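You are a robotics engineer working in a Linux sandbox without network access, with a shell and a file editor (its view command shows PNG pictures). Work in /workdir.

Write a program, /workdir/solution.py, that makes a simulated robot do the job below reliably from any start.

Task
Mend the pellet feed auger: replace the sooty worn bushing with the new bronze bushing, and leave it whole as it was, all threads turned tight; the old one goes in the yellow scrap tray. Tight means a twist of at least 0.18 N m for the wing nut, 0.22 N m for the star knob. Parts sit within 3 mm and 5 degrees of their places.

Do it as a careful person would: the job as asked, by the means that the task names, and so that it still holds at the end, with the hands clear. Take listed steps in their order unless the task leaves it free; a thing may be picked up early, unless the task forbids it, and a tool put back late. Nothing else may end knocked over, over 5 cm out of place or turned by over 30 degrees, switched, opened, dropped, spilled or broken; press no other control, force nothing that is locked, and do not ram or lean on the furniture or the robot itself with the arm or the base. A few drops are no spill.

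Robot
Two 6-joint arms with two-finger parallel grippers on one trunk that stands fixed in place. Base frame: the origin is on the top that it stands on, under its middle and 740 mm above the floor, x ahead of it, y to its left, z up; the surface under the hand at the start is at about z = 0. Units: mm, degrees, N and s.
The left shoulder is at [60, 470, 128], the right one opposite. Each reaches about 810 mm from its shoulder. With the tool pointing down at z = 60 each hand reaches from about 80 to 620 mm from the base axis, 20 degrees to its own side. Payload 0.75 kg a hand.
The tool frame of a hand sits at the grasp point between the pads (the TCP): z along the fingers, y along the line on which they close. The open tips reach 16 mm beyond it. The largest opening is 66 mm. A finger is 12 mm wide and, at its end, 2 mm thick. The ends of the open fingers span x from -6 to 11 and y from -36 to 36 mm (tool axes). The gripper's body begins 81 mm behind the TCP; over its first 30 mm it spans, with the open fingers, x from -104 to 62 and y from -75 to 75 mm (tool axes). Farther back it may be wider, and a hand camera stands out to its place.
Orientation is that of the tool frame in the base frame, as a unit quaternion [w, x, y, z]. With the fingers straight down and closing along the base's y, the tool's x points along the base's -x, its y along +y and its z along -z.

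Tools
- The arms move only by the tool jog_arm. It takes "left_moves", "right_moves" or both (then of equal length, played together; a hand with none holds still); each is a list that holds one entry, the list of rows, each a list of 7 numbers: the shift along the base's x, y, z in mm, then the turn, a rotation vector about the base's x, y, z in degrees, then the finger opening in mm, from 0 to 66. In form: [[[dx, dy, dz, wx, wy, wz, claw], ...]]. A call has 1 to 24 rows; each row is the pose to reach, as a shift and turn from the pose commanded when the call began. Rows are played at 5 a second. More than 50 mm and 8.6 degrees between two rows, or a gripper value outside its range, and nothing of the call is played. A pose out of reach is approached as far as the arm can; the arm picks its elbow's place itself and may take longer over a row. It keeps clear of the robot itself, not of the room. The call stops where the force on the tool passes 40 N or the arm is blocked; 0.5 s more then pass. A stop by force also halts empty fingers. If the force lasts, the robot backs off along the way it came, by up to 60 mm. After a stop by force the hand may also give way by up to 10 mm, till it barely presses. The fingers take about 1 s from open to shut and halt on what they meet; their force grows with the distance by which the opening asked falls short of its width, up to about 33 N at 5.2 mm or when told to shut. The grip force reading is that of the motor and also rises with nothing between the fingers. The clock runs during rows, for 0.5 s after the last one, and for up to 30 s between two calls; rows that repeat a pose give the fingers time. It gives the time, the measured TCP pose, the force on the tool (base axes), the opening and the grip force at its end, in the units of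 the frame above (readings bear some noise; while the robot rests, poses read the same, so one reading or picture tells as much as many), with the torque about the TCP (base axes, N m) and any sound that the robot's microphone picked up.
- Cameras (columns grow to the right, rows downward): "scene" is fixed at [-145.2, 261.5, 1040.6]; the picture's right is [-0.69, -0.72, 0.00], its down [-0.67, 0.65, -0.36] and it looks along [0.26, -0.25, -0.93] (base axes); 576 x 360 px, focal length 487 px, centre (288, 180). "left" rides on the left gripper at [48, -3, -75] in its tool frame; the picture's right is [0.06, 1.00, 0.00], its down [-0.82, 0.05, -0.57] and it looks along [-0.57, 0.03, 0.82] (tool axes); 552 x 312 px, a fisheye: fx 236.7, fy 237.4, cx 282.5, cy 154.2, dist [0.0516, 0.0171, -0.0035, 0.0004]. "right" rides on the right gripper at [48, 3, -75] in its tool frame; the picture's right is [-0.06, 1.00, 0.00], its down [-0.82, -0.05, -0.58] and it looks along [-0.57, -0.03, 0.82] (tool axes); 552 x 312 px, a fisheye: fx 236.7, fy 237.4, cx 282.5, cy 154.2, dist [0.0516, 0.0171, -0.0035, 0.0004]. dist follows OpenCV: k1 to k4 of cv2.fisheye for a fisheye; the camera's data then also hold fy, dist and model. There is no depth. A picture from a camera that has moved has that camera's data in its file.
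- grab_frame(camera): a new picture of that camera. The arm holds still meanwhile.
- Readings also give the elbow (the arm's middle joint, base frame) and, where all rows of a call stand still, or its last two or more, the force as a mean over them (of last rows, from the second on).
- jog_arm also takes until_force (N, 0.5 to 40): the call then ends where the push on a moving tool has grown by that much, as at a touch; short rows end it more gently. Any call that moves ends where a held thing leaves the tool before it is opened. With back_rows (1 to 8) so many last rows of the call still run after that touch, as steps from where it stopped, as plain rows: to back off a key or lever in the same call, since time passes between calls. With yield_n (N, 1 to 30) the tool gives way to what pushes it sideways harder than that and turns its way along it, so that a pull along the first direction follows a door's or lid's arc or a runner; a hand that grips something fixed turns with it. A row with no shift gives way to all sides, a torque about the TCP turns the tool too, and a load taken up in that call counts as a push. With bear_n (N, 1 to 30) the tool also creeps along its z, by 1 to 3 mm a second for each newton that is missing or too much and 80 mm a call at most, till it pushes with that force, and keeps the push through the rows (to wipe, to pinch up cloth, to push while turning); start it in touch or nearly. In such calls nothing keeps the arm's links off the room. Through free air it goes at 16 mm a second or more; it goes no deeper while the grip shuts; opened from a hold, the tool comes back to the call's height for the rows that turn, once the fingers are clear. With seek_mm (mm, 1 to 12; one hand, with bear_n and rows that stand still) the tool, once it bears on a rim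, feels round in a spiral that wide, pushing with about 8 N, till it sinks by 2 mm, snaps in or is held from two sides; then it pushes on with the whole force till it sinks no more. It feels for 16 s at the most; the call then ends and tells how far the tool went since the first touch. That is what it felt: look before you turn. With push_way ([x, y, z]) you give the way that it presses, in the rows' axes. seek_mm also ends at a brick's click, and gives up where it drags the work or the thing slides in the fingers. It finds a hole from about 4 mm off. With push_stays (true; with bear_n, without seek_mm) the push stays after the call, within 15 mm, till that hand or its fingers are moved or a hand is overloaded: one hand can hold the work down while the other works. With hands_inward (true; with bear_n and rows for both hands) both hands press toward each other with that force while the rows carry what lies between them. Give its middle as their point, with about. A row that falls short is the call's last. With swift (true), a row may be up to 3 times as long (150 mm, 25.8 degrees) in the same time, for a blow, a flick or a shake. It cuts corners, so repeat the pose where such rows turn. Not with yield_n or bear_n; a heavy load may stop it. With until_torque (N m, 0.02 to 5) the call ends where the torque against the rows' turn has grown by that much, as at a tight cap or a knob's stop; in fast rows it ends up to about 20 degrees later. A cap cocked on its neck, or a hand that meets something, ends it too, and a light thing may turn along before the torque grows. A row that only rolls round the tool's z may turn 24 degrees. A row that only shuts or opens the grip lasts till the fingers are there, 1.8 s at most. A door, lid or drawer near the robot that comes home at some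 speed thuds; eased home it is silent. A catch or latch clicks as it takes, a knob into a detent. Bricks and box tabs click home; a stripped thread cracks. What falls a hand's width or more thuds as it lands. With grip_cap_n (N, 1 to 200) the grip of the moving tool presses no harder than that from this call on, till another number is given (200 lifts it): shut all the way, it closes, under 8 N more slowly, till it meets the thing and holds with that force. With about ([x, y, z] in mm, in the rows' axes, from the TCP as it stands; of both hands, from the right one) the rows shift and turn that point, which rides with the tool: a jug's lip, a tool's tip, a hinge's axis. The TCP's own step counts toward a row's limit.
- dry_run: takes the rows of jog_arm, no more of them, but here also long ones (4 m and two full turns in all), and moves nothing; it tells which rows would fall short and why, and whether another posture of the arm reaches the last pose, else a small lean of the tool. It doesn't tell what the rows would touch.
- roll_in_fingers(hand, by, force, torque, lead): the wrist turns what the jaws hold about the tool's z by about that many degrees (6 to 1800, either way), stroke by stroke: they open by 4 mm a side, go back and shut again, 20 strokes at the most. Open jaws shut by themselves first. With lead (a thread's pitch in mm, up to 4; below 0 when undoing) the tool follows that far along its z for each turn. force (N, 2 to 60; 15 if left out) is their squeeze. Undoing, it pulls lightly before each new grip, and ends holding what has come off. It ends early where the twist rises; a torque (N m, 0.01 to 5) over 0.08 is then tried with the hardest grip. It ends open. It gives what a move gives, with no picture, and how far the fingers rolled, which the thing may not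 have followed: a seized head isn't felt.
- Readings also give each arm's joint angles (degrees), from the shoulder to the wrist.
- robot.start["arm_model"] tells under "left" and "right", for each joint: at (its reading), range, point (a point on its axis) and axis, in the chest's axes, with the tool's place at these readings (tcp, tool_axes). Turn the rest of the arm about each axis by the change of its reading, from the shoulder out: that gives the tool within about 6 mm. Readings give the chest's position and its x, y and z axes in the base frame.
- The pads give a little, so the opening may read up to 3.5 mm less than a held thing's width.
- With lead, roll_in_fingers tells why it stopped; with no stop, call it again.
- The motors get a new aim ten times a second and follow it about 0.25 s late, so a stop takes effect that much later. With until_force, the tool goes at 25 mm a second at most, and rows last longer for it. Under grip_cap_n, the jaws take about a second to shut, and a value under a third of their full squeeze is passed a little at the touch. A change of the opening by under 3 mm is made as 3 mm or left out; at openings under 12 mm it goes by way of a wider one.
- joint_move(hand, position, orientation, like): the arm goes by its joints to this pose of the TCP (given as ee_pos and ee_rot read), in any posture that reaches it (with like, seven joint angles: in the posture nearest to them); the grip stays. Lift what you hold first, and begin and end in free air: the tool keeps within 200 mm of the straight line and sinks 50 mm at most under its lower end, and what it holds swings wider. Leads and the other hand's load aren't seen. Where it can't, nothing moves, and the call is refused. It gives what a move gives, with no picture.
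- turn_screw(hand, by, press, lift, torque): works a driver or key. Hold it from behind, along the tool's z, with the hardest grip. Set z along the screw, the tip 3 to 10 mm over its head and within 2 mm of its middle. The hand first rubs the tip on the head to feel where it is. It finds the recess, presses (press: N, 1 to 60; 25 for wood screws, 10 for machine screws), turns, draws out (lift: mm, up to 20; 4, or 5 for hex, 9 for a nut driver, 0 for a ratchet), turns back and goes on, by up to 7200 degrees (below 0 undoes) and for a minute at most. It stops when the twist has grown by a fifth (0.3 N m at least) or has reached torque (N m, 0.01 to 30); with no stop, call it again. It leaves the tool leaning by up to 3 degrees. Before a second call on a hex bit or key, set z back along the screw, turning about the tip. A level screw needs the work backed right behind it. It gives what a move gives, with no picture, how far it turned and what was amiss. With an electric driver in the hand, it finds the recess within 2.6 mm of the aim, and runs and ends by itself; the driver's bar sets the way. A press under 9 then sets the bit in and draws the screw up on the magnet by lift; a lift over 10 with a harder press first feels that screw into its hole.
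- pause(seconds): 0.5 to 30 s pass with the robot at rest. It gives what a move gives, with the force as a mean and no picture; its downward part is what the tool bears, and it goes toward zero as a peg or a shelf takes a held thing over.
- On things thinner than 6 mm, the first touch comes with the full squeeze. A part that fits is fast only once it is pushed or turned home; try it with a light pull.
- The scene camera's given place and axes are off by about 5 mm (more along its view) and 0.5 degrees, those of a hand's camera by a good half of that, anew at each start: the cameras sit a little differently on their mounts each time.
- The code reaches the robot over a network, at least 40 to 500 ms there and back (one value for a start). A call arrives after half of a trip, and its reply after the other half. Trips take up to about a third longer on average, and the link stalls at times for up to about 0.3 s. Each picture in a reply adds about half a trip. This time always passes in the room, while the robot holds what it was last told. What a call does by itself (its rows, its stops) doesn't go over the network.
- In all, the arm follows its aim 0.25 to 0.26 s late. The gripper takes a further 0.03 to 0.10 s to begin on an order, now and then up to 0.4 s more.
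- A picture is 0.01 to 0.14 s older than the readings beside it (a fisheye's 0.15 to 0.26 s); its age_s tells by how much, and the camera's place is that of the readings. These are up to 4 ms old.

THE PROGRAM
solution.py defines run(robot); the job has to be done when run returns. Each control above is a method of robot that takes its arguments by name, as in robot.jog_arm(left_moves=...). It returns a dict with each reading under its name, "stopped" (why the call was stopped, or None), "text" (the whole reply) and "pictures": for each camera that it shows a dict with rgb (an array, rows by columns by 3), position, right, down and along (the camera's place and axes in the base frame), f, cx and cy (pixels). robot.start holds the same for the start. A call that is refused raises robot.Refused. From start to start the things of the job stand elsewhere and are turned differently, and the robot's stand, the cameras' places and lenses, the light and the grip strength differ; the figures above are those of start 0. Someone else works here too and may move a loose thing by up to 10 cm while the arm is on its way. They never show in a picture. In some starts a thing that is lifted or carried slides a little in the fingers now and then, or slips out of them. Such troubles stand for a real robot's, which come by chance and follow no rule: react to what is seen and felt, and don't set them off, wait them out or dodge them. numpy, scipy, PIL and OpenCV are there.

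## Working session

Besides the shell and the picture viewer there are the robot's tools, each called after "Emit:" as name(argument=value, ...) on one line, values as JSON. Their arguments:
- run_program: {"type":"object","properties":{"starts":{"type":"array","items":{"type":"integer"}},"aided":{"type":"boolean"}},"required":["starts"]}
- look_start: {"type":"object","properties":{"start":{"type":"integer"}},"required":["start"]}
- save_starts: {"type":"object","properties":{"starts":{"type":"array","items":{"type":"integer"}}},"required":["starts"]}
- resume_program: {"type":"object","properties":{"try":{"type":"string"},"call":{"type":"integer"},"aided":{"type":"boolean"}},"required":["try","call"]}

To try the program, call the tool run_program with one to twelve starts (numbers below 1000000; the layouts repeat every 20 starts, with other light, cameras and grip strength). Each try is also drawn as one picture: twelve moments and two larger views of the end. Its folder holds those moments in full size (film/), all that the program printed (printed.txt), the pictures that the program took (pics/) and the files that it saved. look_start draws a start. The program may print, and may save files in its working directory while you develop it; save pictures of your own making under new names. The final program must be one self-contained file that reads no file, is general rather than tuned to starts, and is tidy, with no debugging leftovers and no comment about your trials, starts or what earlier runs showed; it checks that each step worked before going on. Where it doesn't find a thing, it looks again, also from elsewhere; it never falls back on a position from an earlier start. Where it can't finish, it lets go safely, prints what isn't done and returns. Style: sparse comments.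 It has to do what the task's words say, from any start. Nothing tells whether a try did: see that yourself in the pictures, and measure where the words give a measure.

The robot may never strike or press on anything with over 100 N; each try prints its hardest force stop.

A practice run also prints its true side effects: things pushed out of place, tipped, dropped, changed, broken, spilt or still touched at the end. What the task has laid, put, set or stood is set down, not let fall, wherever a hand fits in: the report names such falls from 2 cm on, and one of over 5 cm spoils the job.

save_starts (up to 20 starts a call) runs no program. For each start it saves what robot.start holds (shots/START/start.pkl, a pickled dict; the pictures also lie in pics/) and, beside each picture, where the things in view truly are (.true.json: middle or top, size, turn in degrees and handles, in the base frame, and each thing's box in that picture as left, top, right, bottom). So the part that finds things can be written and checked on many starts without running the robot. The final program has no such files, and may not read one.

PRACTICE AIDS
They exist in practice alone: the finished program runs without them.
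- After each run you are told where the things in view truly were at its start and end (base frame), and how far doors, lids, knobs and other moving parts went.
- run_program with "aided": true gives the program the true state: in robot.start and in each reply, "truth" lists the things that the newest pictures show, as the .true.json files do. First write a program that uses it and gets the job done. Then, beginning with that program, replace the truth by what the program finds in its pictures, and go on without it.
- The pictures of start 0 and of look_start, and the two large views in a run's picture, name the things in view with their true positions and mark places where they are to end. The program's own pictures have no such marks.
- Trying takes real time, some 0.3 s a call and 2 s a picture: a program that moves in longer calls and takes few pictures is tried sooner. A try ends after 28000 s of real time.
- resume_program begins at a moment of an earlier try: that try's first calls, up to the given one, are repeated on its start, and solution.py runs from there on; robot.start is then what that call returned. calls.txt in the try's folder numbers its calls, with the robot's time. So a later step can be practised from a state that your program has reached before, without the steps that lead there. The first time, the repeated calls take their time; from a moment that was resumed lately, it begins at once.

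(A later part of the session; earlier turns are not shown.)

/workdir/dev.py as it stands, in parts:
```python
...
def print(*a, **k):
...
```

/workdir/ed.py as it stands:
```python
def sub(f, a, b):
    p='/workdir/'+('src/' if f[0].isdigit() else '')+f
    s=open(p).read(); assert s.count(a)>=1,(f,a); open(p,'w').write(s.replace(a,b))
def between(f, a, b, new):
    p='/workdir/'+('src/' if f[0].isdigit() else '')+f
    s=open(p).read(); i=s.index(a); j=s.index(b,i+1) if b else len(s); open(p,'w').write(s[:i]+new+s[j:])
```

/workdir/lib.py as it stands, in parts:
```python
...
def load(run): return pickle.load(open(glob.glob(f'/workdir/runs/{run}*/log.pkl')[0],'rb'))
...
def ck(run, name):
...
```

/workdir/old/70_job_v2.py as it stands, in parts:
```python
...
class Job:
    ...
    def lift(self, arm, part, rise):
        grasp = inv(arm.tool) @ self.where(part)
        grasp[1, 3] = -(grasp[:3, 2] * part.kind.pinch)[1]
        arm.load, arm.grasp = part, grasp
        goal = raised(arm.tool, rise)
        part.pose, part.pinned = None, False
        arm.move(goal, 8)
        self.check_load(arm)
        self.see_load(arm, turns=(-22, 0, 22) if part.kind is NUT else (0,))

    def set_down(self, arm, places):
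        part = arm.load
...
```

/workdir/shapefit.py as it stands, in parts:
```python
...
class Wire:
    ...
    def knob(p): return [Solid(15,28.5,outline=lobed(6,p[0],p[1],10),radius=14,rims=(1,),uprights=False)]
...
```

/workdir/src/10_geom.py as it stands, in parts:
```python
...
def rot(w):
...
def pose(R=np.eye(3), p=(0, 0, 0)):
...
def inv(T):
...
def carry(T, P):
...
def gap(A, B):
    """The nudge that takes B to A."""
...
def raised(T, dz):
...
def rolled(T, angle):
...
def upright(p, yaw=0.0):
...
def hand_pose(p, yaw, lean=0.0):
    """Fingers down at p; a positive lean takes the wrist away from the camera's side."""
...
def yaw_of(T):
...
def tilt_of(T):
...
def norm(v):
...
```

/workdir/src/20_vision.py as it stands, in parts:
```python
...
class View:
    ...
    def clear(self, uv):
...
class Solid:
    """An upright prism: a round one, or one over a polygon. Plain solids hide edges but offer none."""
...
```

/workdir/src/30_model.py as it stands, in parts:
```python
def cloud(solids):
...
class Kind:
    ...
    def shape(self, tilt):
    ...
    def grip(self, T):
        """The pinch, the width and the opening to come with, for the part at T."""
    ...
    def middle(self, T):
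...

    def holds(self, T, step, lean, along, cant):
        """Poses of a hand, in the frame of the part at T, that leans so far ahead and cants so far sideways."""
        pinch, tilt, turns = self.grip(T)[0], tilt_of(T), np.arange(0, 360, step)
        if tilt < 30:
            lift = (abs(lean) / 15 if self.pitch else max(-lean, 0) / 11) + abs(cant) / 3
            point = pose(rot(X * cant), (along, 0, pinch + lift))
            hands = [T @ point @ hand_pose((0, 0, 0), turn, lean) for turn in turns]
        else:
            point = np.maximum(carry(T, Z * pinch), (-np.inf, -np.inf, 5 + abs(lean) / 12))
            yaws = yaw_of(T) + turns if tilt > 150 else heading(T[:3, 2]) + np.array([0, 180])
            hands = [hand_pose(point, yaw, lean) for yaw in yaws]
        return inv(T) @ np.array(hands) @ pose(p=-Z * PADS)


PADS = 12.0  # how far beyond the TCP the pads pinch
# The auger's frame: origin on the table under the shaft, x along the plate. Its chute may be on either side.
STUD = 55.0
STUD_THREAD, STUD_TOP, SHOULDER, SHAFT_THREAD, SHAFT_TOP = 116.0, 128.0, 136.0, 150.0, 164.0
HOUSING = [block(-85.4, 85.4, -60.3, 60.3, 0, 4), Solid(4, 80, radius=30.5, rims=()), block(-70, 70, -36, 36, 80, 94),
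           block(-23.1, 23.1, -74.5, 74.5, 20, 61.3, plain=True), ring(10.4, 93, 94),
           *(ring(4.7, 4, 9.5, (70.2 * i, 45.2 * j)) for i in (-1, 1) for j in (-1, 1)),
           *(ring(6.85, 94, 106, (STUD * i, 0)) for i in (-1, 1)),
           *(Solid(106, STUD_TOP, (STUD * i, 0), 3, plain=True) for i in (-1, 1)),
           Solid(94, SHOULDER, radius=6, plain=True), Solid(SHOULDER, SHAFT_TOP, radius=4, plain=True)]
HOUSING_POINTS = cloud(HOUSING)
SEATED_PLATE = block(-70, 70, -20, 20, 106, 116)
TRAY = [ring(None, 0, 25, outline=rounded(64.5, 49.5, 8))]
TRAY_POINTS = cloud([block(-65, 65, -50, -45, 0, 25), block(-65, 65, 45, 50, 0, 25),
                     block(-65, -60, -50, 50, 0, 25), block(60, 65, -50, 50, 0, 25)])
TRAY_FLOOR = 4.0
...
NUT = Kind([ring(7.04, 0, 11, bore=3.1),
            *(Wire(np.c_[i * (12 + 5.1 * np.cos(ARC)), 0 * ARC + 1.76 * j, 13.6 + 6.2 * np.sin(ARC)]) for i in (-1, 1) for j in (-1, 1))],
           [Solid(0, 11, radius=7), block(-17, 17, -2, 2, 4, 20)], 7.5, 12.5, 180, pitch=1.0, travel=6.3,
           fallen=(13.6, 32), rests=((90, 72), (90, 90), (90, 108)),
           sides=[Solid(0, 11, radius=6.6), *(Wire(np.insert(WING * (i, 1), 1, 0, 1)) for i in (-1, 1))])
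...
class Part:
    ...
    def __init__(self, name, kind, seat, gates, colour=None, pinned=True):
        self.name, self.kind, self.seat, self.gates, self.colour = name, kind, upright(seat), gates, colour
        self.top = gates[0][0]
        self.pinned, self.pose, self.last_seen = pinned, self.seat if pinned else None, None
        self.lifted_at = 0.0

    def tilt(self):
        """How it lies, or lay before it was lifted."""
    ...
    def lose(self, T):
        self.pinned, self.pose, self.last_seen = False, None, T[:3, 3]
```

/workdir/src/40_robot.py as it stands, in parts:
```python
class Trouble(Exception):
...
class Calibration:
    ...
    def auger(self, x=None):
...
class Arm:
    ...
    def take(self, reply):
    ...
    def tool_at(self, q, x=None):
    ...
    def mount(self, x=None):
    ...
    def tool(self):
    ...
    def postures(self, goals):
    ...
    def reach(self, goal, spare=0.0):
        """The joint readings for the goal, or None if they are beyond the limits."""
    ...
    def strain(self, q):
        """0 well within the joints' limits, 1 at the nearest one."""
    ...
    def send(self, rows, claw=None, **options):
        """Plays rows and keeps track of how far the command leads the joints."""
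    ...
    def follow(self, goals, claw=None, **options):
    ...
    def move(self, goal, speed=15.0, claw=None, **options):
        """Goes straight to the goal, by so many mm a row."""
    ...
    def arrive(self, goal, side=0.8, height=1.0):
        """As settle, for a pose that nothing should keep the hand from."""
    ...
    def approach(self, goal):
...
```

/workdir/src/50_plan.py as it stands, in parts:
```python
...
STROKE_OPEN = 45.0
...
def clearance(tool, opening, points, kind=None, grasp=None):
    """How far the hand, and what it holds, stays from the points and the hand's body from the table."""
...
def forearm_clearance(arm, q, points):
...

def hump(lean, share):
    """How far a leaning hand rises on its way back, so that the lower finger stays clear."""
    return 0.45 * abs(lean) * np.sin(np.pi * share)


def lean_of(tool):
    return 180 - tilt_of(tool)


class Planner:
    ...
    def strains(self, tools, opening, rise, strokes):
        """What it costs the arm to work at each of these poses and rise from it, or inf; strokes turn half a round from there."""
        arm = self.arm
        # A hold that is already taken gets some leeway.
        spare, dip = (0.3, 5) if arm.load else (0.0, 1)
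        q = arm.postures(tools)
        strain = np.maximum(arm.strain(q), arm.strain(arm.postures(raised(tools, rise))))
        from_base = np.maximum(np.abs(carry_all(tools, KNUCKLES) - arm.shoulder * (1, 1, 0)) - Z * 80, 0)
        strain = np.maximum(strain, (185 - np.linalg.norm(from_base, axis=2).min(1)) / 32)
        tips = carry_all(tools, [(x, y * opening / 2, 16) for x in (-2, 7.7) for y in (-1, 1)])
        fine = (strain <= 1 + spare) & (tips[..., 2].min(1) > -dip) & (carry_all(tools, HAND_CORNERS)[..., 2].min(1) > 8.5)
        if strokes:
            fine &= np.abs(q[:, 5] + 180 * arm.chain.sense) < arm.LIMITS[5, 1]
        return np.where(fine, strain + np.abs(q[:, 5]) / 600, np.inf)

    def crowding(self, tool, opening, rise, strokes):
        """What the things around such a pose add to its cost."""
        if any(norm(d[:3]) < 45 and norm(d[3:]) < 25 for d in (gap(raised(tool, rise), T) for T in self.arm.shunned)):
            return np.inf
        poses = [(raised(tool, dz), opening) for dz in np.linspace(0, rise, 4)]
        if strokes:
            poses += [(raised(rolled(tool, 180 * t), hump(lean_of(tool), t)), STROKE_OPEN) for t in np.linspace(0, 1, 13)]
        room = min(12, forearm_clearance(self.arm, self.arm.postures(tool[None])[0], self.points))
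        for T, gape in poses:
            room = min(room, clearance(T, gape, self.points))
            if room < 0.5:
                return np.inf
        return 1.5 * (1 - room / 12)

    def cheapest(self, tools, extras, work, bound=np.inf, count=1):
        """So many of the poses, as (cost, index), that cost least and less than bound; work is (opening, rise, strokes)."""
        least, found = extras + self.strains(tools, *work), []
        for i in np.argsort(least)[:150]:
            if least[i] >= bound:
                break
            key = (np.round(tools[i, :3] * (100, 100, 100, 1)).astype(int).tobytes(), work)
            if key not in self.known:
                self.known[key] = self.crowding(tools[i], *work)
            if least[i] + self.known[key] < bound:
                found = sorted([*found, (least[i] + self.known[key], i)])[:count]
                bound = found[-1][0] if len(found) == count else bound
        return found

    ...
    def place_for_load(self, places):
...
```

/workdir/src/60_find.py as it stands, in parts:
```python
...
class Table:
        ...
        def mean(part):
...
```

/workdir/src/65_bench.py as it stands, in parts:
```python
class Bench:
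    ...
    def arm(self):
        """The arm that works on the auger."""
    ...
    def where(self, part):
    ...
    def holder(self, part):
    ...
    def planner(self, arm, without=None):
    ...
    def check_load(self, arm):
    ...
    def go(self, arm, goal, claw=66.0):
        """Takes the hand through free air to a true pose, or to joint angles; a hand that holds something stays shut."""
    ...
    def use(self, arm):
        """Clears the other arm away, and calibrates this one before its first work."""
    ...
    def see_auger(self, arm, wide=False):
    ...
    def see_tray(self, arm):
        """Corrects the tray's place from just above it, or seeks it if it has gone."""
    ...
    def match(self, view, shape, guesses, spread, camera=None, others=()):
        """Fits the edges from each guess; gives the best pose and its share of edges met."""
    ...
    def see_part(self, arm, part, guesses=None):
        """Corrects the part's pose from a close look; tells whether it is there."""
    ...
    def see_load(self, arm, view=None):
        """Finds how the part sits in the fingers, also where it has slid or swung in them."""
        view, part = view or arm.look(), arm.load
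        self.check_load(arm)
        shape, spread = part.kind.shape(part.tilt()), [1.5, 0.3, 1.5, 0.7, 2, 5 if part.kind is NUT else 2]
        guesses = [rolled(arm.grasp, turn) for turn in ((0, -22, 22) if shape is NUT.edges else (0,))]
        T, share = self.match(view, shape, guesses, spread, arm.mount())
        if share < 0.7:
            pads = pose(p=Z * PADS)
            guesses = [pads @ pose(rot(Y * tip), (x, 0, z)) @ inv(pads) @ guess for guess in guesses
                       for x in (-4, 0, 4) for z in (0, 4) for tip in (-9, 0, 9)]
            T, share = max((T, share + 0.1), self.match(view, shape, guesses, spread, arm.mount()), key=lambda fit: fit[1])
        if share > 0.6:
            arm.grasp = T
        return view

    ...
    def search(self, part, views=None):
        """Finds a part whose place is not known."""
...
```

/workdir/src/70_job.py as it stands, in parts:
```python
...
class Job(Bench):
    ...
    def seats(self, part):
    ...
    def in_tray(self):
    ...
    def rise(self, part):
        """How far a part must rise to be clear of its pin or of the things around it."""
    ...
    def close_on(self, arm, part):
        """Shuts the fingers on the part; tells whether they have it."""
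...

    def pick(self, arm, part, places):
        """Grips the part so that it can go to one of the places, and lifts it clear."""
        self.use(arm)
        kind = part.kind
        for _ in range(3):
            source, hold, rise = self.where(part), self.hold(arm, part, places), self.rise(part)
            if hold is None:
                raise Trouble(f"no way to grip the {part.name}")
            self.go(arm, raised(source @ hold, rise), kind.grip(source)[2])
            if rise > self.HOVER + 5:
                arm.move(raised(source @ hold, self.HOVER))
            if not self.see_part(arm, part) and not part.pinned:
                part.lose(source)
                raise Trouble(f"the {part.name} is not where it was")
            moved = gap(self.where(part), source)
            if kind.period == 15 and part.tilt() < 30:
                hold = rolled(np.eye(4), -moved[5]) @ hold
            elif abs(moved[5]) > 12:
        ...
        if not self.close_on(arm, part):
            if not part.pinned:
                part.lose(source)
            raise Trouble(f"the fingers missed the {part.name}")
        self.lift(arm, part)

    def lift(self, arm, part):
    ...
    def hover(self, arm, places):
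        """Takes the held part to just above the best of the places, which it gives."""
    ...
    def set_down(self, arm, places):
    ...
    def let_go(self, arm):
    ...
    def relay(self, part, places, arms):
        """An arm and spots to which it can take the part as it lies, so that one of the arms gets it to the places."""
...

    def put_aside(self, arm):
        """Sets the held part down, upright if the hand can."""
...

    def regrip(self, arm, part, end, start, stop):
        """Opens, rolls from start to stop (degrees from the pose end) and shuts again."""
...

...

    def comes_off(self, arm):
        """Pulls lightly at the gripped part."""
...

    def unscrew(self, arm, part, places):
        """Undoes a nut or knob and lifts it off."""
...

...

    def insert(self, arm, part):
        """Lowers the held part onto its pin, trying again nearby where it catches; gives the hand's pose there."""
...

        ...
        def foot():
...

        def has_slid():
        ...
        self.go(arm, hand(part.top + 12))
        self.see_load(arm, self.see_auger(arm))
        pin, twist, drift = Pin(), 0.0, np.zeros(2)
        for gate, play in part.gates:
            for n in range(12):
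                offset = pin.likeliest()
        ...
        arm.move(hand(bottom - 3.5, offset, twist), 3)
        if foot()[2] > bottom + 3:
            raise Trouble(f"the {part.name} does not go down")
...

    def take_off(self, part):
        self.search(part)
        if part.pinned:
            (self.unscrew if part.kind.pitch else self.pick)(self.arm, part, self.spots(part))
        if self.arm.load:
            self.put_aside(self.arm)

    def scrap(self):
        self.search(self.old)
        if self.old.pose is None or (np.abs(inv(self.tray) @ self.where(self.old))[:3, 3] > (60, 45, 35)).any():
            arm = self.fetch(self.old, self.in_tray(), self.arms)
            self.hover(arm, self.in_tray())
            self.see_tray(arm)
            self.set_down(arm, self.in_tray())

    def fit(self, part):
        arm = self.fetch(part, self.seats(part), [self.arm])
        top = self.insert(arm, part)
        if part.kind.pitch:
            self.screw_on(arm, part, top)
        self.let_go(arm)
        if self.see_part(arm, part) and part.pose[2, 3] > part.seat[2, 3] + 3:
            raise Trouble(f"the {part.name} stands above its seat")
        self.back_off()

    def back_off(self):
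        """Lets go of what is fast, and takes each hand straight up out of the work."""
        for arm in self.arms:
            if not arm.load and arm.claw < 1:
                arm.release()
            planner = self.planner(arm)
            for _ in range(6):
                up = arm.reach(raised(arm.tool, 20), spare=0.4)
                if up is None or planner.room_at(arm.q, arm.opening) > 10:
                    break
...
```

```bash
cd /workdir && cat > a.py <<'E'
import re,glob,ast
import numpy as np
# held fits: hand lean, fitted tilt, true tilt
rows=[]
for f in sorted(glob.glob('runs/03[3-7]*/trace.txt')+glob.glob('runs/048*/trace.txt')):
    lean=None;n=0
    for l in open(f):
        m=re.match(r'(\d+) \d+s +mv \[(.*?)\] y\S+ t(\d+)',l)
        if m: lean=int(m[3]);pos=np.array(m[2].split(),float)
        m=re.match(r'(\d+) \d+s +pic (\d+) held (\w+) \[(.*?)\] y(\S+) t(\d+).* n (\d+) share (\S+) (\[.*\])',l)
        if m:
            tr=ast.literal_eval(m[9])
            if not tr: continue
            t=min(tr,key=lambda t:np.linalg.norm(np.array(t[0])-pos))
            rows.append((f.split('/')[1],int(m[1]),m[3],lean,int(m[6]),t[2],int(m[7]),float(m[8]),m[4]))
print(len(rows))
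for r in rows:
    if (r[5]>3 or r[6]>3) and r[0] not in('048_start130','048_start121'): print(*r)
for k in ('knob','nut','gear','plate','bushing'):
    a=np.array([(r[3]-r[4],r[5],r[7]) for r in rows if r[2]==k and r[6]<=3 and r[5]<=3]);print(k,len(a),a.mean(0).round(2),a.std(0).round(2),np.percentile(a[:,2],[2,10]))
E
python3 a.py; awk '$1>=116 && $1<=124' runs/048_start134/trace.txt | sed 's/  */ /g; s/\[ /[/g' | cut -c1-150; awk '$1>=184 && $1<=188' runs/048_start112/trace.txt | sed 's/  */ /g; s/\[ /[/g' | cut -c1-150
```

```text
160
048_start112 104 knob 12 13 18 1 0.67 -4.1  0.  32. 
048_start112 104 knob 12 2 18 18 0.74 -4.7  0.  38. 
048_start112 108 knob 12 12 19 1 0.56 -4.1 -0.  32.2
048_start112 108 knob 12 2 19 18 0.83 -4.8  0.  37.7
048_start112 298 nut 6 3 5 3 0.77 -1.  -0.  20.5
048_start137 479 nut 1 8 1 54 0.56  2.1 -0.2 18.5
knob 14 [0.14 0.5  0.92] [0.74 0.5  0.16] [0.4932 0.778 ]
nut 46 [-0.2   0.93  0.79] [0.74 0.99 0.07] [0.539 0.725]
gear 17 [0.29 0.29 0.95] [0.67 0.57 0.05] [0.8732 0.88  ]
plate 29 [0.07 0.41 0.96] [0.45 0.56 0.03] [0.91  0.926]
bushing 26 [0.19 0.5  0.93] [0.79 0.57 0.04] [0.845 0.88 ]
117 213s pic 16 auger True 0.98 184 corr [0.3 0.1 -0.3 0. -0. 0. ] at [229.3 53.3 192.2] y-76 t0
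117 213s pic 16 part gear [228.3 52.8 135. ] y89 t0 T0 moved [0.1 -0.6 -1. -0. 0. -0. ] n 3 share 0.99 [([235.0, 60.0, 143.0], -90.0, 0)]
118 215s mv [227.5 53.7 155. ] y-76 t0 err [-0.7 0.3 0.6 -0.2 -0.1 0.3] op 65.50 F [-1.1 -0.9 4.6] tw -0.02
119 217s shut drive gear 51.30
120 219s mv [226.8 53.6 192.4] y-76 t0 err [-0.7 -0.1 -1.2 0.2 -0. -0.3] op 51.30 F [1.5 -2.3 -5.8] tw 0.02
122 220s pic 17 held gear [-2.1 0. 19.1] y-165 t0 T180 moved [-1.8 0. -0.5 -0.1 -0.1 -0.1] n 1 share 0.98 [([234.0, 60.0, 182.0], -90.0, 0)]
123 224s mv [255.1 304.9 175. ] y-45 t0 err [-0.8 -0.6 0.8 0.3 0.1 -0.2] op 51.30 F [6.9 -6.2 2.3] tw -0.03
124 226s ! jog_arm ['heard: thud', 'stopped in row 5 (left hand): the held thing left the tool; ']
124 226s mv [259.2 341.3 59.5] y-45 t0 err [0.6 -0.2 5.4 -0. 0.2 -0.1] op 0.00 F [-1.5 0.6 -0.8] tw 0.06
124 226s MISHAP 2 the drive gear slipped out of the fingers
184 316s mv [139.8 10.3 142.4] y-178 t18 err [0.9 0.3 0.5 0.1 0.2 0.2] op 45.10 F [0.4 -1.5 3.9] tw -0.03
185 318s shut second wing nut 12.00
186 320s mv [139.1 9.6 144.3] y1 t18 err [0.3 -0.4 1.9 -0.6 0.1 -0.2] op 12.00 F [-1. 5.9 -2.4] tw -0.01
187 321s mv [139.4 9.1 148.4] y2 t18 err [0.3 -0.5 -0.8 -0.1 -0.1 0.2] op 12.00 F [0.6 -0.8 -5.7] tw -0.02
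188 324s ! jog_arm ['stopped in row 5 (left hand): the held thing left the tool; ']
188 324s mv [140. 8. 184.1] y2 t18 err [0.6 -1.1 0.7 -0.2 -0.2 0. ] op 0.00 F [-1.8 5.9 -2.6] tw -0.02
188 324s MISHAP 3 the second wing nut slipped out of the fingers
```

```bash
cd /workdir && cat > a.py <<'E'
from lib import *
j=ck('048_start121','mis_355');arm=j.arm;pl=j.planner(arm);p=j.plate
S=j.seats(p);tools=S.poses@inv(arm.grasp)
print('strain',pl.strains(tools,60,S.rise,False),[arm.strain(q).round(2) for q in arm.postures(tools)],[arm.strain(q).round(2) for q in arm.postures(raised(tools,S.rise))])
print([ [round(clearance(raised(T,dz),60,pl.points),1) for dz in (0,20,40,70)] for T in tools], arm.postures(tools))
mast=cloud([Solid(0,500,radius=25)])
for name,P,yaw,lean in (('ok',(111,-109,190),136,18),('ok',(111,-110,192),121,22),('ok',(111,-110,192),136,24),('bad',(110,-109,192),121,12),('bad',(110,-109,192),108,14),('bad',(110,-109,204),121,12),('edge',(110,-109,204),121,15)):
    T=hand_pose(P,yaw,lean)
    print(name,yaw,lean,[round(clearance(rolled(T,r),30,mast)) for r in range(0,181,15)], round(forearm_clearance(arm,arm.postures(T[None])[0],mast)), arm.postures(T[None])[0])
E
python3 a.py; grep -l "robot's body" runs/0[34]*/trace.txt
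```

```text
strain [inf inf] [np.float64(1.35), np.float64(7.89)] [np.float64(1.35), np.float64(7.89)]
[[np.float64(11.3), np.float64(19.2), np.float64(21.6), np.float64(23.3)], [np.float64(0.8), np.float64(14.8), np.float64(21.6), np.float64(23.3)]] [[ 76.53  -7.87 123.26  12.36  44.05 156.98]
 [ 86.34  20.54  85.82  -9.2   96.41  -3.89]]
ok 136 18 [-11, -15, -22, -18, -11, -5, -2, -5, -9, -15, -11, -5, -2] 23 [ 89.12   9.46  87.81 -15.62  95.05 -47.53]
ok 121 22 [-18, -26, -16, -11, -8, -10, -16, -18, -16, -11, -8, -10, -16] 15 [ 88.38  13.47  82.78 -14.47 102.23 -34.16]
ok 136 24 [-18, -21, -27, -24, -24, -20, -17, -19, -24, -24, -24, -20, -17] 4 [ 91.08  12.01  85.36 -19.48  99.63 -46.2 ]
bad 121 12 [-9, -18, -9, 9, 18, 19, 13, 2, 1, 11, 19, 19, 13] 44 [ 85.93   8.09  88.22  -9.39  93.48 -35.77]
bad 108 14 [-19, -8, 9, 18, 17, 8, -2, 4, 15, 19, 17, 8, -2] 43 [ 85.13  10.21  85.67  -7.96  96.98 -23.78]
bad 121 12 [-9, -18, -9, 9, 18, 19, 13, 2, 1, 11, 19, 19, 13] 44 [ 85.93   7.9   86.18  -9.42  95.7  -36.04]
edge 121 15 [-12, -20, -11, 4, 10, 10, 3, -6, -6, 4, 10, 10, 3] 34 [ 86.76   9.55  84.43 -10.99  98.36 -35.45]
runs/037_start101/trace.txt
runs/037_start111/trace.txt
runs/037_start117/trace.txt
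runs/039_start101/trace.txt
runs/048_start121/trace.txt
```

```bash
cd /workdir && grep -h -A1 "robot's body" runs/037*/trace.txt | sed 's/  */ /g; s/\[ /[/g; s/hand out of reach, approached as far as the arm can//' | cut -c1-150 | head -20; cat > a.py <<'E'
from lib import *
j=ck('048_start121','mis_597');arm=j.arm
M=pickle.load(open('runs/048_start121/moves.pkl','rb'))
mast=cloud([Solid(0,500,radius=25)])
seen=set()
for name,pre,tg,q,*_ in M:
    T=arm.tool_at(q);G=arm.tool_at(tg)
    if T[2,3]>180 and norm(T[:2,3]-(110,-109))<6 and T[2,3]<212:
        key=(round(yaw_of(T)/8),round(lean_of(T)/3),round(T[2,3]/8))
        if key in seen: continue
        seen.add(key)
        print(T[:3,3].round(),round(yaw_of(T)),round(lean_of(T)),'q',q.round(),'tg',tg.round()[:2],'mast',round(clearance(T,30,mast)),round(forearm_clearance(arm,q,mast)))
E
python3 a.py; python3 -c "
import pickle;s=pickle.load(open('/workdir/shots/0/start.pkl','rb'));print(s['arm_model']['right']['range'])"
```

```text
366 605s ! jog_arm ["right : row 15 (row 15: the arm would meet the robot's body; short by 4.0 mm and 0.0 degrees)"]
366 605s mv [109.8 -110.1 230.4] y-89 t24 err [-0.4 1.7 -4.7 -0.7 -0.5 0.7] op 39.80 F [-0.9 -2.8 -1.6] tw 0.03
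--
344 561s ! jog_arm ["right : row 1 (row 1: the arm would meet the robot's body; short by 9.0 mm and 0.0 degrees)"]
344 561s mv [86.5 6.7 54.7] y-45 t36 err [-0.5 0.6 24.5 0.1 -0.1 0.1] op 52.00 F [1.4 1.8 4.3] tw 0.10
345 562s ! jog_arm ["right : row 1 (row 1: the arm would meet the robot's body; short by 16.0 mm and 1.0 degrees)"]
345 562s mv [86.1 6.3 54.2] y-45 t36 err [-0.9 0.2 24. 0. 0.1 0.2] op 52.00 F [1.1 1.4 4.4] tw 0.05
346 563s ! jog_arm ["right : row 1 (row 1: the arm would meet the robot's body; short by 16.0 mm and 1.0 degrees)"]
346 563s mv [86. 6.1 54. ] y-45 t36 err [-1. 0. 23.8 0. 0.1 0.2] op 52.00 F [1. 1.2 4.1] tw 0.07
347 564s ! jog_arm ["right : row 1 (row 1: the arm would meet the robot's body; short by 17.0 mm and 1.0 degrees)"]
347 564s mv [86. 6. 53.7] y-45 t36 err [-1. -0.1 23.5 -0. 0.1 0.1] op 52.00 F [1.7 1.4 3.6] tw 0.05
348 564s ! jog_arm ["right : row 1 (row 1: the arm would meet the robot's body; short by 16.0 mm and 1.0 degrees)"]
348 564s mv [86. 5.9 53.2] y-45 t36 err [-1. -0.2 23. -0.1 0.1 0.2] op 52.00 F [0.7 1.8 4.2] tw 0.06
--
661 1146s ! jog_arm ["left : row 2 (row 2: the arm would meet the robot's body; short by 7.0 mm and 2.0 degrees)"]
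661 1146s mv [185.1 434.4 76.7] y-17 t33 err [5.9 -0. -3.2 -0.6 -1.9 0.5] op 66.00 F [1.3 0.6 2. ] tw -0.02
--
684 1186s ! jog_arm ["left : row 3 (row 3: the arm would meet the robot's body; short by 8.0 mm and 2.0 degrees)"]
684 1186s mv [186.5 438.6 77.3] y-15 t33 err [7. -1.7 -2.7 -0.3 -1.8 -0.3] op 66.00 F [2.1 -0.3 1.5] tw 0.00
--
[ 110. -112.  182.] -30 18 q [ 73.  -4. 106.  14.  70.  98.] tg [73. -4.] mast 62 147
[ 110. -109.  181.] 134 18 q [ 74.  -4. 106.  14.  70. -66.] tg [73. -4.] mast 39 145
[ 112. -109.  184.] -44 18 q [ 73.  -4. 105.  14.  70. 112.] tg [73. -4.] mast 67 147
[ 110. -110.  185.] -44 18 q [ 73.  -4. 105.  14.  71. 112.] tg [73. -4.] mast 66 146
[ 110. -109.  188.] 134 18 q [ 74.  -4. 105.  14.  71. -66.] tg [73. -4.] mast 41 146
[ 111. -110.  189.] -44 18 q [ 73.  -4. 105.  14.  72. 113.] tg [73. -4.] mast 65 146
[ 114. -112.  197.] 135 17 q [ 73.  -5. 104.  14.  73. -66.] tg [73. -5.] mast 43 149
[ 111. -109.  191.] -44 18 q [ 73.  -4. 104.  15.  72. 112.] tg [73. -4.] mast 64 147
[ 109. -114.  193.] -89 30 q [ 75. -16. 119.  14.  50. 158.] tg [ 75. -16.] mast 51 177
[ 114. -105.  201.] 16 43 q [ 66.  18.  82.  30. 108.  51.] tg [65. 18.] mast 45 179
[ 110. -105.  205.] 15 19 q [74.  8. 87. 13. 95. 58.] tg [74.  8.] mast 26 122
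[ 110. -107.  197.] 16 19 q [74.  8. 89. 13. 93. 57.] tg [74.  8.] mast 29 123
[ 111. -107.  188.] 15 19 q [73.  8. 90. 13. 92. 57.] tg [74.  8.] mast 28 125
[ 111. -110.  191.] -90 23 q [ 76. -11. 114.  10.  57. 162.] tg [ 76. -12.] mast 43 157
[ 108. -111.  186.] -89 24 q [ 77. -12. 115.  10.  55. 161.] tg [ 76. -12.] mast 44 157
[ 112. -112.  205.] -89 25 q [ 76. -13. 113.  10.  58. 161.] tg [ 76. -13.] mast 47 162
[ 111. -109.  207.] 136 18 q [ 73.  -4. 102.  14.  75. -67.] tg [73. -5.] mast 42 147
[ 113. -109.  203.] 135 24 q [ 70.  -6. 105.  20.  71. -72.] tg [70. -6.] mast 51 168
[ 111. -111.  195.] 136 24 q [ 70.  -6. 107.  21.  70. -73.] tg [70. -6.] mast 49 169
[ 111. -112.  212.] 121 24 q [ 72. -10. 108.  17.  66. -55.] tg [ 72. -10.] mast 48 167
[ 111. -111.  202.] 120 23 q [ 73.  -9. 108.  16.  66. -54.] tg [73. -9.] mast 45 161
[ 113. -110.  203.] 120 22 q [ 73.  -8. 108.  15.  67. -53.] tg [73. -8.] mast 44 160
[ 110. -111.  193.] 121 22 q [ 73.  -8. 110.  16.  65. -54.] tg [73. -8.] mast 43 160
[ 110. -109.  211.] 121 22 q [ 73.  -8. 106.  15.  68. -53.] tg [73. -9.] mast 43 157
[ 110. -108.  204.] 121 15 q [ 76.  -5. 103.   9.  72. -47.] tg [78. -4.] mast 32 134
[ 110. -108.  204.] 121 15 q [ 77.  -5. 102.   8.  73. -47.] tg [78. -4.] mast 32 132
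[ 108. -110.  210.] 121 17 q [ 76.  -7. 104.  11.  71. -49.] tg [77. -5.] mast 36 142
[ 110. -111.  194.] 121 15 q [ 76.  -5. 104.   9.  71. -48.] tg [77. -4.] mast 34 135
[ 110. -109.  192.] 108 14 q [ 77.  -5. 105.   8.  70. -34.] tg [78. -4.] mast 22 132
[ 110. -108.  185.] -13 18 q [ 73.  -3. 105.  14.  72.  80.] tg [73. -4.] mast 46 144
[ 112. -111.  188.] -13 18 q [ 73.  -4. 105.  14.  71.  80.] tg [73. -4.] mast 50 147
[ 109. -112.  207.] -44 17 q [ 74.  -5. 102.  13.  75. 114.] tg [74. -5.] mast 66 144
[[-175.0, 175.0], [-104.0, 70.0], [0.0, 0.0], [2.0, 178.0], [-175.0, 175.0], [-105.0, 126.0], [-175.0, 175.0]]
```

```bash
cd /workdir && cp -r src old/src_048 && cat > a.py <<'E'
from ed import *
# model
sub('30_model.py','''    def holds(self, T, step, lean, along, cant):''','''    def floor(self, T):
        return carry(T, self.points)[:, 2].min()

    def holds(self, T, step, lean, along, cant):''')
sub('30_model.py','''(-np.inf, -np.inf, 5 + abs(lean) / 12))''','''(-np.inf, -np.inf, max(self.floor(T), 0) + 5 + abs(lean) / 12))''')
sub('30_model.py','''        return inv(T) @ np.array(hands) @ pose(p=-Z * PADS)
''','''        return inv(T) @ np.array(hands) @ pose(p=-Z * PADS)

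    def rough_holds(self, T, opening):
        """Poses of a hand that gets the part at T between its fingers in any way at all, and their costs."""
        long, heights, hands, costs = self.high[0] > 33, carry(T, self.points)[:, 2], [], []
        yaws = yaw_of(T) + np.array([0, 15, -15, 180, 195, 165] if long else range(0, 360, 15))
        for yaw, lean, cant, along in itertools.product(yaws, range(-48, 49, 12), range(-24, 25, 8), (0, 28, -28, 55, -55) if long else (0,)):
            hand = hand_pose(self.middle(T) + along * T[:3, 0], yaw, lean) @ pose(rot(X * cant)) @ pose(p=-Z * PADS)
            hand = raised(hand, max(heights.min(), 0) + 1.5 - carry(hand, fingertips(opening))[:, 2].min())
            if carry(hand, Z * 16)[2] < heights.max() - 3:
                hands.append(hand)
                costs.append(abs(lean) / 20 + abs(cant) / 8 + abs(along) / 20)
        return np.array(hands), np.array(costs)


def fingertips(opening):
    return [(x, y * opening / 2, 16) for x in (-2, 7.7) for y in (-1, 1)]
''')
sub('30_model.py','''        self.lifted_at = 0.0
''','''        self.lifted_at, self.threaded = 0.0, False

    def height(self):
        """How far above its seat it is on its pin."""
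        return self.pose[2, 3] - self.seat[2, 3]

    def put_on(self, height, yaw):
        self.pinned, self.pose = True, upright(self.seat[:3, 3] + Z * np.clip(height, 0, self.kind.travel), yaw)
''')
sub('30_model.py','''        self.pinned, self.pose, self.last_seen = False, None, T[:3, 3]''','''        self.pinned, self.threaded, self.pose, self.last_seen = False, False, None, T[:3, 3]''')
# plan
between('50_plan.py','def hump(','def lean_of','''def hop(lean, share):
    """How far the open hand rises on its way back, so that it passes over the part, also with the lower finger."""
    return 18 + 0.3 * abs(lean) * np.sin(np.pi * share)


''')
sub('50_plan.py','''spare, dip = (0.3, 5)''','''spare, dip = (0.45, 5)''')
sub('50_plan.py','''[(x, y * opening / 2, 16) for x in (-2, 7.7) for y in (-1, 1)])''','''fingertips(opening))''')
sub('50_plan.py','''np.where(fine, strain + np.abs''','''np.where(fine, strain + 2 * np.maximum(strain - 0.7, 0) + np.abs''')
sub('50_plan.py','''            poses += [(raised(rolled(tool, 180 * t), hump(lean_of(tool), t)), STROKE_OPEN) for t in np.linspace(0, 1, 13)]
''','''            poses += [(rolled(tool, roll), STROKE_OPEN) for roll in (0, 180)]
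            for t in np.linspace(0, 1, 13):
                poses += [(rolled(tool, 180 * t), opening - 20), (raised(rolled(tool, 180 * t), hop(lean_of(tool), t)), STROKE_OPEN)]
''')
sub('50_plan.py','''            if room < 0.5:''','''            if room < (-1.5 if self.arm.load else 0.5):''')
sub('50_plan.py','''bound=np.inf, count=1):''','''bound=np.inf, count=1, most=150):''')
sub('50_plan.py','''np.argsort(least)[:150]''','''np.argsort(least)[:most]''')
# bench
between('65_bench.py','''        shape, spread = part.kind.shape(part.tilt()), [1.5''','''        if share > 0.6:
            arm.grasp''','''        shape, spread = part.kind.shape(part.tilt()), [1.5, 0.3, 1.5, 0.7, 0.8, 5 if part.kind is NUT else 2]
        guesses, pads = [rolled(arm.grasp, turn) for turn in ((0, -22, 22) if shape is NUT.edges else (0,))], pose(p=Z * PADS)
        T, share = self.match(view, shape, guesses, spread, arm.mount())
        for tips in ((0,), (-8, 8, -16, 16)):
            if share < 0.7:
                shifted = [pads @ pose(rot(Y * tip), (x, 0, z)) @ inv(pads) @ guess
                           for guess in guesses for x in (-4, 0, 4) for z in (0, 4) for tip in tips]
                T, share = max((T, share + 0.08), self.match(view, shape, shifted, spread, arm.mount()), key=lambda fit: fit[1])
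''')
# job
between('70_job.py','''        if not part.pinned:
            part.lose(part.pose)
        raise Trouble(f"no hand can bring''','''    def put_aside(self, arm):''','''        return None, None

    def rescue(self, part):
        """Takes a part that allows no proper hold where it lies to a free spot, with any grip at all."""
        source, opening = part.pose, max(48.0, part.kind.grip(part.pose)[2])
        work, (hands, costs) = (opening, self.HOVER, False), part.kind.rough_holds(source, opening)
        ground = upright((*part.kind.middle(source)[:2], max(part.kind.floor(source), 0)), yaw_of(source))
        spots = self.spots(part, 0, ground[:3, 3])
        part.lose(source)
        for arm in self.arms:
            planner = self.planner(arm)
            for _, i in planner.cheapest(hands, costs, work, count=5, most=len(hands)):
                for _, k in planner.cheapest(spots.poses @ inv(ground) @ hands[i], spots.costs, work):
                    end = spots.poses[k] @ inv(ground) @ hands[i]
                    self.use(arm)
                    self.go(arm, raised(hands[i], self.HOVER), opening)
                    arm.approach(hands[i])
                    arm.grip(0)
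                    arm.load, arm.grasp, part.lifted_at = part, inv(hands[i]) @ source, tilt_of(source)
                    arm.move(raised(arm.tool, self.HOVER), 8)
                    self.check_load(arm)
                    self.go(arm, raised(end, self.HOVER))
                    arm.move(end, 5)
                    arm.load = None
                    part.lose(end)
                    return self.let_go(arm)
        raise Trouble(f"no hand can get at the {part.name}")

    def fetch(self, part, places, arms):
        """Gets the part into one of these arms' hands so that it can go to one of the places; rights it on the way."""
        self.search(part)
        if part.pinned and part.kind.pitch:
            self.unscrew(self.arm, part)
        if self.holder(part):
            self.put_aside(self.holder(part))
        for _ in range(8):
            self.search(part)
            goals, hands = places, arms
            if part.tilt() > tilt_of(places.poses[0]) + 30:
                goals, hands = self.spots(part, 90 * (part.tilt() > 150), part.pose[:3, 3]), self.arms
            arm = next((arm for arm in hands if self.hold(arm, part, goals) is not None), None)
            if arm is None:
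                arm, goals = self.relay(part, goals, hands)
            if arm is None and part.pinned:
                raise Trouble(f"no way to grip the {part.name}")
            if arm is None:
                self.rescue(part)
                continue
            self.pick(arm, part, goals)
            if goals is places:
                return arm
            self.set_down(arm, goals)
        raise Trouble(f"the {part.name} cannot be set upright")

''')
between('70_job.py','''    def regrip(self''','''    def comes_off''','''    def on_thread(self, part, hold):
        """The pose, before any roll, of a hand that has this hold on a nut or knob."""
        return raised(self.cal.auger() @ part.seat @ hold, part.height())

    def seize(self, arm, part, places, first):
        """Grips a nut or knob on its pin, rolled as near to first as its shape allows; gives the hold and that roll."""
        self.use(arm)
        kind, opening, height, way = part.kind, part.kind.grip(part.pose)[2], part.height(), np.sign(90 - first)
        hold = self.planner(arm, part).hold(kind, self.cal.auger() @ part.seat, self.HOVER, places, strokes=True)
        if hold is None:
            raise Trouble(f"no way to turn the {part.name}")

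        def roll():
            return first + way * (way * (yaw_of(hold) - yaw_of(part.pose) - first) % kind.period)

        self.go(arm, raised(rolled(self.on_thread(part, hold), roll()), self.HOVER), opening)
        if not self.see_part(arm, part) and not self.see_part(arm, part):
            part.lose(self.where(part))
            raise Trouble(f"the {part.name} is not to be seen")
        part.put_on(part.height() if part.height() > height + 2.5 else height, yaw_of(part.pose))
        goal = raised(rolled(self.on_thread(part, hold), roll()), lean_of(hold) / 10 * abs(np.sin(np.radians(roll()))))
        self.go(arm, raised(goal, self.HOVER - 5), opening)
        arm.approach(goal)
        if not self.close_on(arm, part):
            raise Trouble(f"the fingers missed the {part.name}")
        return hold, roll()

    def regrip(self, arm, part, hold, start, stop):
        """Opens, rolls from start to stop above the part, and shuts again."""
        end, n = self.on_thread(part, hold), max(1, int(np.ceil(abs(stop - start) / 23)))
        over = [raised(rolled(end, start + (stop - start) * t), hop(lean_of(end), t)) for t in np.arange(n + 1) / n]
        goal = rolled(end, stop)
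        arm.follow([arm.tool, arm.tool, *over, raised(goal, 8), goal], [arm.claw] + [STROKE_OPEN] * (n + 4), learn=0.4)
        arm.arrive(goal, 1.5, 1.2)
        if not self.close_on(arm, part):
            raise Trouble(f"the fingers lost the {part.name}")

    def stroke(self, arm, end, start, stop, rise, step, aside=np.eye(4), **options):
        """Rolls the shut hand, which is aside of the pose end, from start to stop while it rises; gives how far it got."""
        n, before = max(1, int(np.ceil(abs(stop - start) / step))), arm.q[5]
        goals = [raised(rolled(end, start + (stop - start) * t), rise * t) @ aside for t in np.arange(1, n + 1) / n]
        stopped = arm.follow(goals, eager=0, **options)["stopped"]
        rolled_by = abs(arm.q[5] - before)
        if not stopped and rolled_by < abs(stop - start) - 45:
            arm.shunned.append(raised(end, self.HOVER))
            raise Trouble("the wrist cannot turn there")
        return rolled_by, stopped

''')
between('70_job.py','''    def unscrew(self''','''    def insert(self''','''    def unscrew(self, arm, part):
        """Undoes a nut or knob and lifts it off."""
        kind, part.threaded, stopped = part.kind, False, None
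        hold, start = self.seize(arm, part, self.spots(part), 183)

        def is_off():
            return part.height() > kind.travel - 0.8 * kind.pitch and self.comes_off(arm)

        for n in range(24):
            if n:
                self.regrip(arm, part, hold, 0, start)
            elif is_off():
                break
            gain = min(kind.pitch * start / 360, kind.travel - part.height())
            _, stopped = self.stroke(arm, self.on_thread(part, hold), start, 0, gain, 20)
            part.put_on(part.height() + gain, yaw_of(hold))
            start = 180
            if is_off():
                break
            if stopped:
                raise Trouble(f"the {part.name} does not turn")
        else:
            raise Trouble(f"the {part.name} does not come off")
        part.pose = rolled(inv(self.cal.auger()) @ arm.tool @ inv(hold), yaw_of(hold))
        self.lift(arm, part)

''')
E
python3 a.py; grep -n "def lift" -A10 src/70_job.py
```

```text
95:    def lift(self, arm, part):
96-        grasp, rise = inv(arm.tool) @ self.where(part), self.rise(part)
97-        grasp[1, 3] = -grasp[1, 2] * part.kind.grip(part.pose)[0]
98-        arm.load, arm.grasp = part, grasp
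99-        part.lifted_at, part.pose, part.pinned = part.tilt(), None, False
100-        arm.move(raised(arm.tool, rise), 8)
101-        self.check_load(arm)
102-        self.see_load(arm)
103-
104-    def hover(self, arm, places):
105-        """Takes the held part to just above the best of the places, which it gives."""
```

```bash
cd /workdir && cat > a.py <<'E'
from ed import *
sub('70_job.py','''    def pick(self, arm, part, places):
        """Grips the part so that it can go to one of the places, and lifts it clear."""''','''    def take(self, arm, part, places):
        """Grips the part so that it can go to one of the places; gives its pose in the hand."""''')
between('70_job.py','''        self.lift(arm, part)

    def lift(self''','''        part.lifted_at, part.pose, part.pinned = part.tilt()''','''        grasp = inv(arm.tool) @ self.where(part)
        grasp[1, 3] = -grasp[1, 2] * kind.grip(part.pose)[0]
        return grasp

    def pick(self, arm, part, places):
        self.lift(arm, part, self.take(arm, part, places))

    def lift(self, arm, part, grasp):
        rise, arm.load, arm.grasp = self.rise(part), part, grasp
''')
between('70_job.py','''    def unscrew(self''','''    def insert(self''','''    def unscrew(self, arm, part):
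        """Undoes a nut or knob and lifts it off."""
        kind, part.threaded = part.kind, False
        last_turn = kind.travel - 0.8 * kind.pitch
        if part.height() > last_turn:
            grasp = self.take(arm, part, self.spots(part))
            if self.comes_off(arm):
                return self.lift(arm, part, grasp)
            part.put_on(last_turn, yaw_of(part.pose))
            self.let_go(arm)
        hold, start = self.seize(arm, part, self.spots(part), 183)
        for _ in range(24):
            gain = min(kind.pitch * start / 360, kind.travel - part.height())
            _, stopped = self.stroke(arm, self.on_thread(part, hold), start, 0, gain, 20)
            part.put_on(part.height() + gain, yaw_of(hold))
            if part.height() > last_turn and self.comes_off(arm):
                return self.lift(arm, part, rolled(inv(hold), yaw_of(hold)))
            if stopped:
                raise Trouble(f"the {part.name} does not turn")
            start = 180
            self.regrip(arm, part, hold, 0, start)
        raise Trouble(f"the {part.name} does not come off")

''')
sub('70_job.py','''        self.see_load(arm, self.see_auger(arm))
        pin,''','''        self.see_load(arm, self.see_auger(arm))
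        if arm.reach(hand(bottom), spare=0.7) is None:
            raise Trouble(f"the {part.name} is askew in the fingers")
        pin,''')
between('70_job.py','''        if foot()[2] > bottom + 3:''','''    def take_off(self''','''        if foot()[2] > bottom + 3 and not (has_slid() and foot()[2] < bottom + 3):
            raise Trouble(f"the {part.name} does not go down")
        arm.load = None
        part.put_on(kind.travel, yaw)
        return hand(bottom, offset, twist)

    def screw_on(self, arm, part, hold, start, aside=np.eye(4)):
        """Turns a nut or knob until it is tight; the hand has it at the roll start, aside of the hold."""
        kind, roll = part.kind, start
        # The pads of a leaning hand rub up and down on the part, most at the ends of a stroke.
        rub = np.sin(np.radians(lean_of(hold))) * kind.width / 35

        def tight():
            return arm.twist >= self.TIGHT + rub * abs(np.cos(np.radians(roll)))

        for _ in range(20):
            end = raised(self.on_thread(part, hold), -0.5)
            turned, stopped = self.stroke(arm, raised(end, 0 if part.threaded else -3), start, 180, -kind.pitch / 2,
                                          8 if part.height() < 1.2 * kind.pitch else 20, aside, until_torque=0.15 + rub)
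            roll = start + turned
            if not part.threaded and norm(gap(arm.tool, rolled(end, roll) @ aside)[:2]) > 3 + kind.pinch / 5:
                self.stroke(arm, end, roll, 0, 0, 20, aside)
                arm.load, part.pinned, part.pose = part, False, None
                raise Trouble(f"the {part.name} is cocked on its thread")
            for _ in range(40 if stopped else 0):
                if roll > 176 or tight():
                    break
                before = arm.q[5]
                arm.send([np.r_[0, 0, 0, arm.tool[:3, 2] * 6]])
                roll += abs(arm.q[5] - before)
            part.put_on(part.height() - kind.pitch * (roll - start) / 360, yaw_of(hold) - roll)
            part.threaded = part.height() < kind.travel - 1.4 * kind.pitch
            if tight():
                break
            self.regrip(arm, part, hold, roll, 0)
            start, aside = 0, np.eye(4)
        if not tight() or part.height() > 1.5 * kind.pitch:
            part.threaded = False
            part.put_on(part.height() if tight() else kind.travel, yaw_of(part.pose))
            raise Trouble(f"the {part.name} does not run down its thread")

''')
between('70_job.py','''    def take_off(self''','''    def back_off(self''','''    def take_off(self, part):
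        self.search(part)
        if part.pinned and part.kind.pitch:
            self.unscrew(self.arm, part)
        elif part.pinned:
            self.pick(self.arm, part, self.spots(part))
        if self.holder(part):
            self.put_aside(self.holder(part))

    def scrap(self):
        self.search(self.old)
        if self.old.pose is None or (np.abs(inv(self.tray) @ self.where(self.old))[:3, 3] > (60, 45, 35)).any():
            arm = self.holder(self.old)
            if arm is None or self.planner(arm).place_for_load(self.in_tray()) is None:
                arm = self.fetch(self.old, self.in_tray(), self.arms)
            self.hover(arm, self.in_tray())
            self.see_tray(arm)
            self.set_down(arm, self.in_tray())

    def fit(self, part):
        arm, kind = self.arm, part.kind
        if part.threaded:
            self.screw_on(arm, part, *self.seize(arm, part, self.seats(part), -3))
        else:
            top = self.insert(self.fetch(part, self.seats(part), [arm]), part)
            if kind.pitch:
                aside = pose(p=Z * PADS - carry(arm.grasp, Z * (kind.pinch + lean_of(top) / 15)))
                self.screw_on(arm, part, inv(self.on_thread(part, np.eye(4))) @ top @ inv(aside), 0, aside)
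        self.let_go(arm)
        if not kind.pitch and self.see_part(arm, part) and part.height() > 3:
            raise Trouble(f"the {part.name} stands above its seat")
        self.back_off()

''')
E
python3 a.py; cat plansim.py | head -60
```

```text
# offline check of the planner on surveyed maps
from t5 import *
import time
def desc(W): return '%.0f/%.0f'%(yaw_of(W),np.degrees(np.arcsin(W[2,0]))*-1)+('c%.0f'%np.degrees(np.arcsin(W[2,1])) if abs(W[2,1])>.02 else '')
ST=dict(detours=0)
_d=Planner.detour
def detour(s,*a): ST['detours']+=1;return _d(s,*a)
Planner.detour=detour
def world(n):
    J=surveyed('03%d_start%d'%(5+(n>89),n))[0];log=[]
    for a in J.arms: a.q=Arm.HOME.copy();a.calibrated=True
    def go(arm,T,op):
        q=arm.reach(T,spare=.4);P=J.planner(arm);legs=P.route(q,op);d=ST.pop('detours');ST['detours']=0
        room=min(P.rooms([arm.q]+sum(legs,[]),op)) if legs else -99
        if d or room<6: log.append('[D%d r%.0f]'%(d,room))
        arm.q=q
    def pick(arm,part,places):
        h=J.hold(arm,part,places);assert h is not None;W=J.where(part)@h;log.append(arm.name[0]*(arm is not J.arm)+desc(W)+('a%.0f'%carry(h,Z*12)[0] if part is J.plate else ''))
        go(arm,raised(W,J.rise(part)),part.kind.grip(part.pose)[2]);arm.load,arm.grasp=part,inv(h);arm.opening=part.kind.grip(part.pose)[1]
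        part.lifted_at,part.pose,part.pinned=part.tilt(),None,False
    def unscrew(arm,part,places):
        h=J.planner(arm,part).hold(part.kind,J.where(part),35,places,True);W=J.where(part)@h;log.append(desc(W));go(arm,raised(W,35),50);arm.load,arm.grasp=part,inv(upright((0,0,0),-yaw_of(h))@h);arm.opening=part.kind.width
        part.pose,part.pinned=None,False
    def set_down(arm,places):
        T=J.planner(arm).place_for_load(places);W=T@inv(arm.grasp);log.append('>%d,%d;'%(*T[:2,3],) if T[2,3]<50 else ';');go(arm,raised(W,places.rise),arm.opening);arm.load.pose=T;arm.load=None;arm.opening=min(66,arm.opening+14)
    def fit(part):
        arm=J.fetch(part,J.seats(part),[J.arm]);set_down(arm,J.seats(part));part.pose=inv(J.cal.auger())@part.pose;part.pinned=True
    J.pick,J.unscrew,J.set_down,J.fit=pick,unscrew,set_down,fit;J.hover=J.see_tray=lambda *a:None
    return J,log
if __name__=='__main__':
  for n in map(int,sys.argv[1:]):
    J,log=world(n);t0=time.time()
    for what,step,args in J.steps()[1:-1]:
        try: step(*args)
        except Exception as e: log.append('FAIL %s %r'%(what,e));break
    print(n,'%.0fs'%(time.time()-t0),' '.join(log).replace(' >','>').replace(' ;',';'),flush=True)
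```

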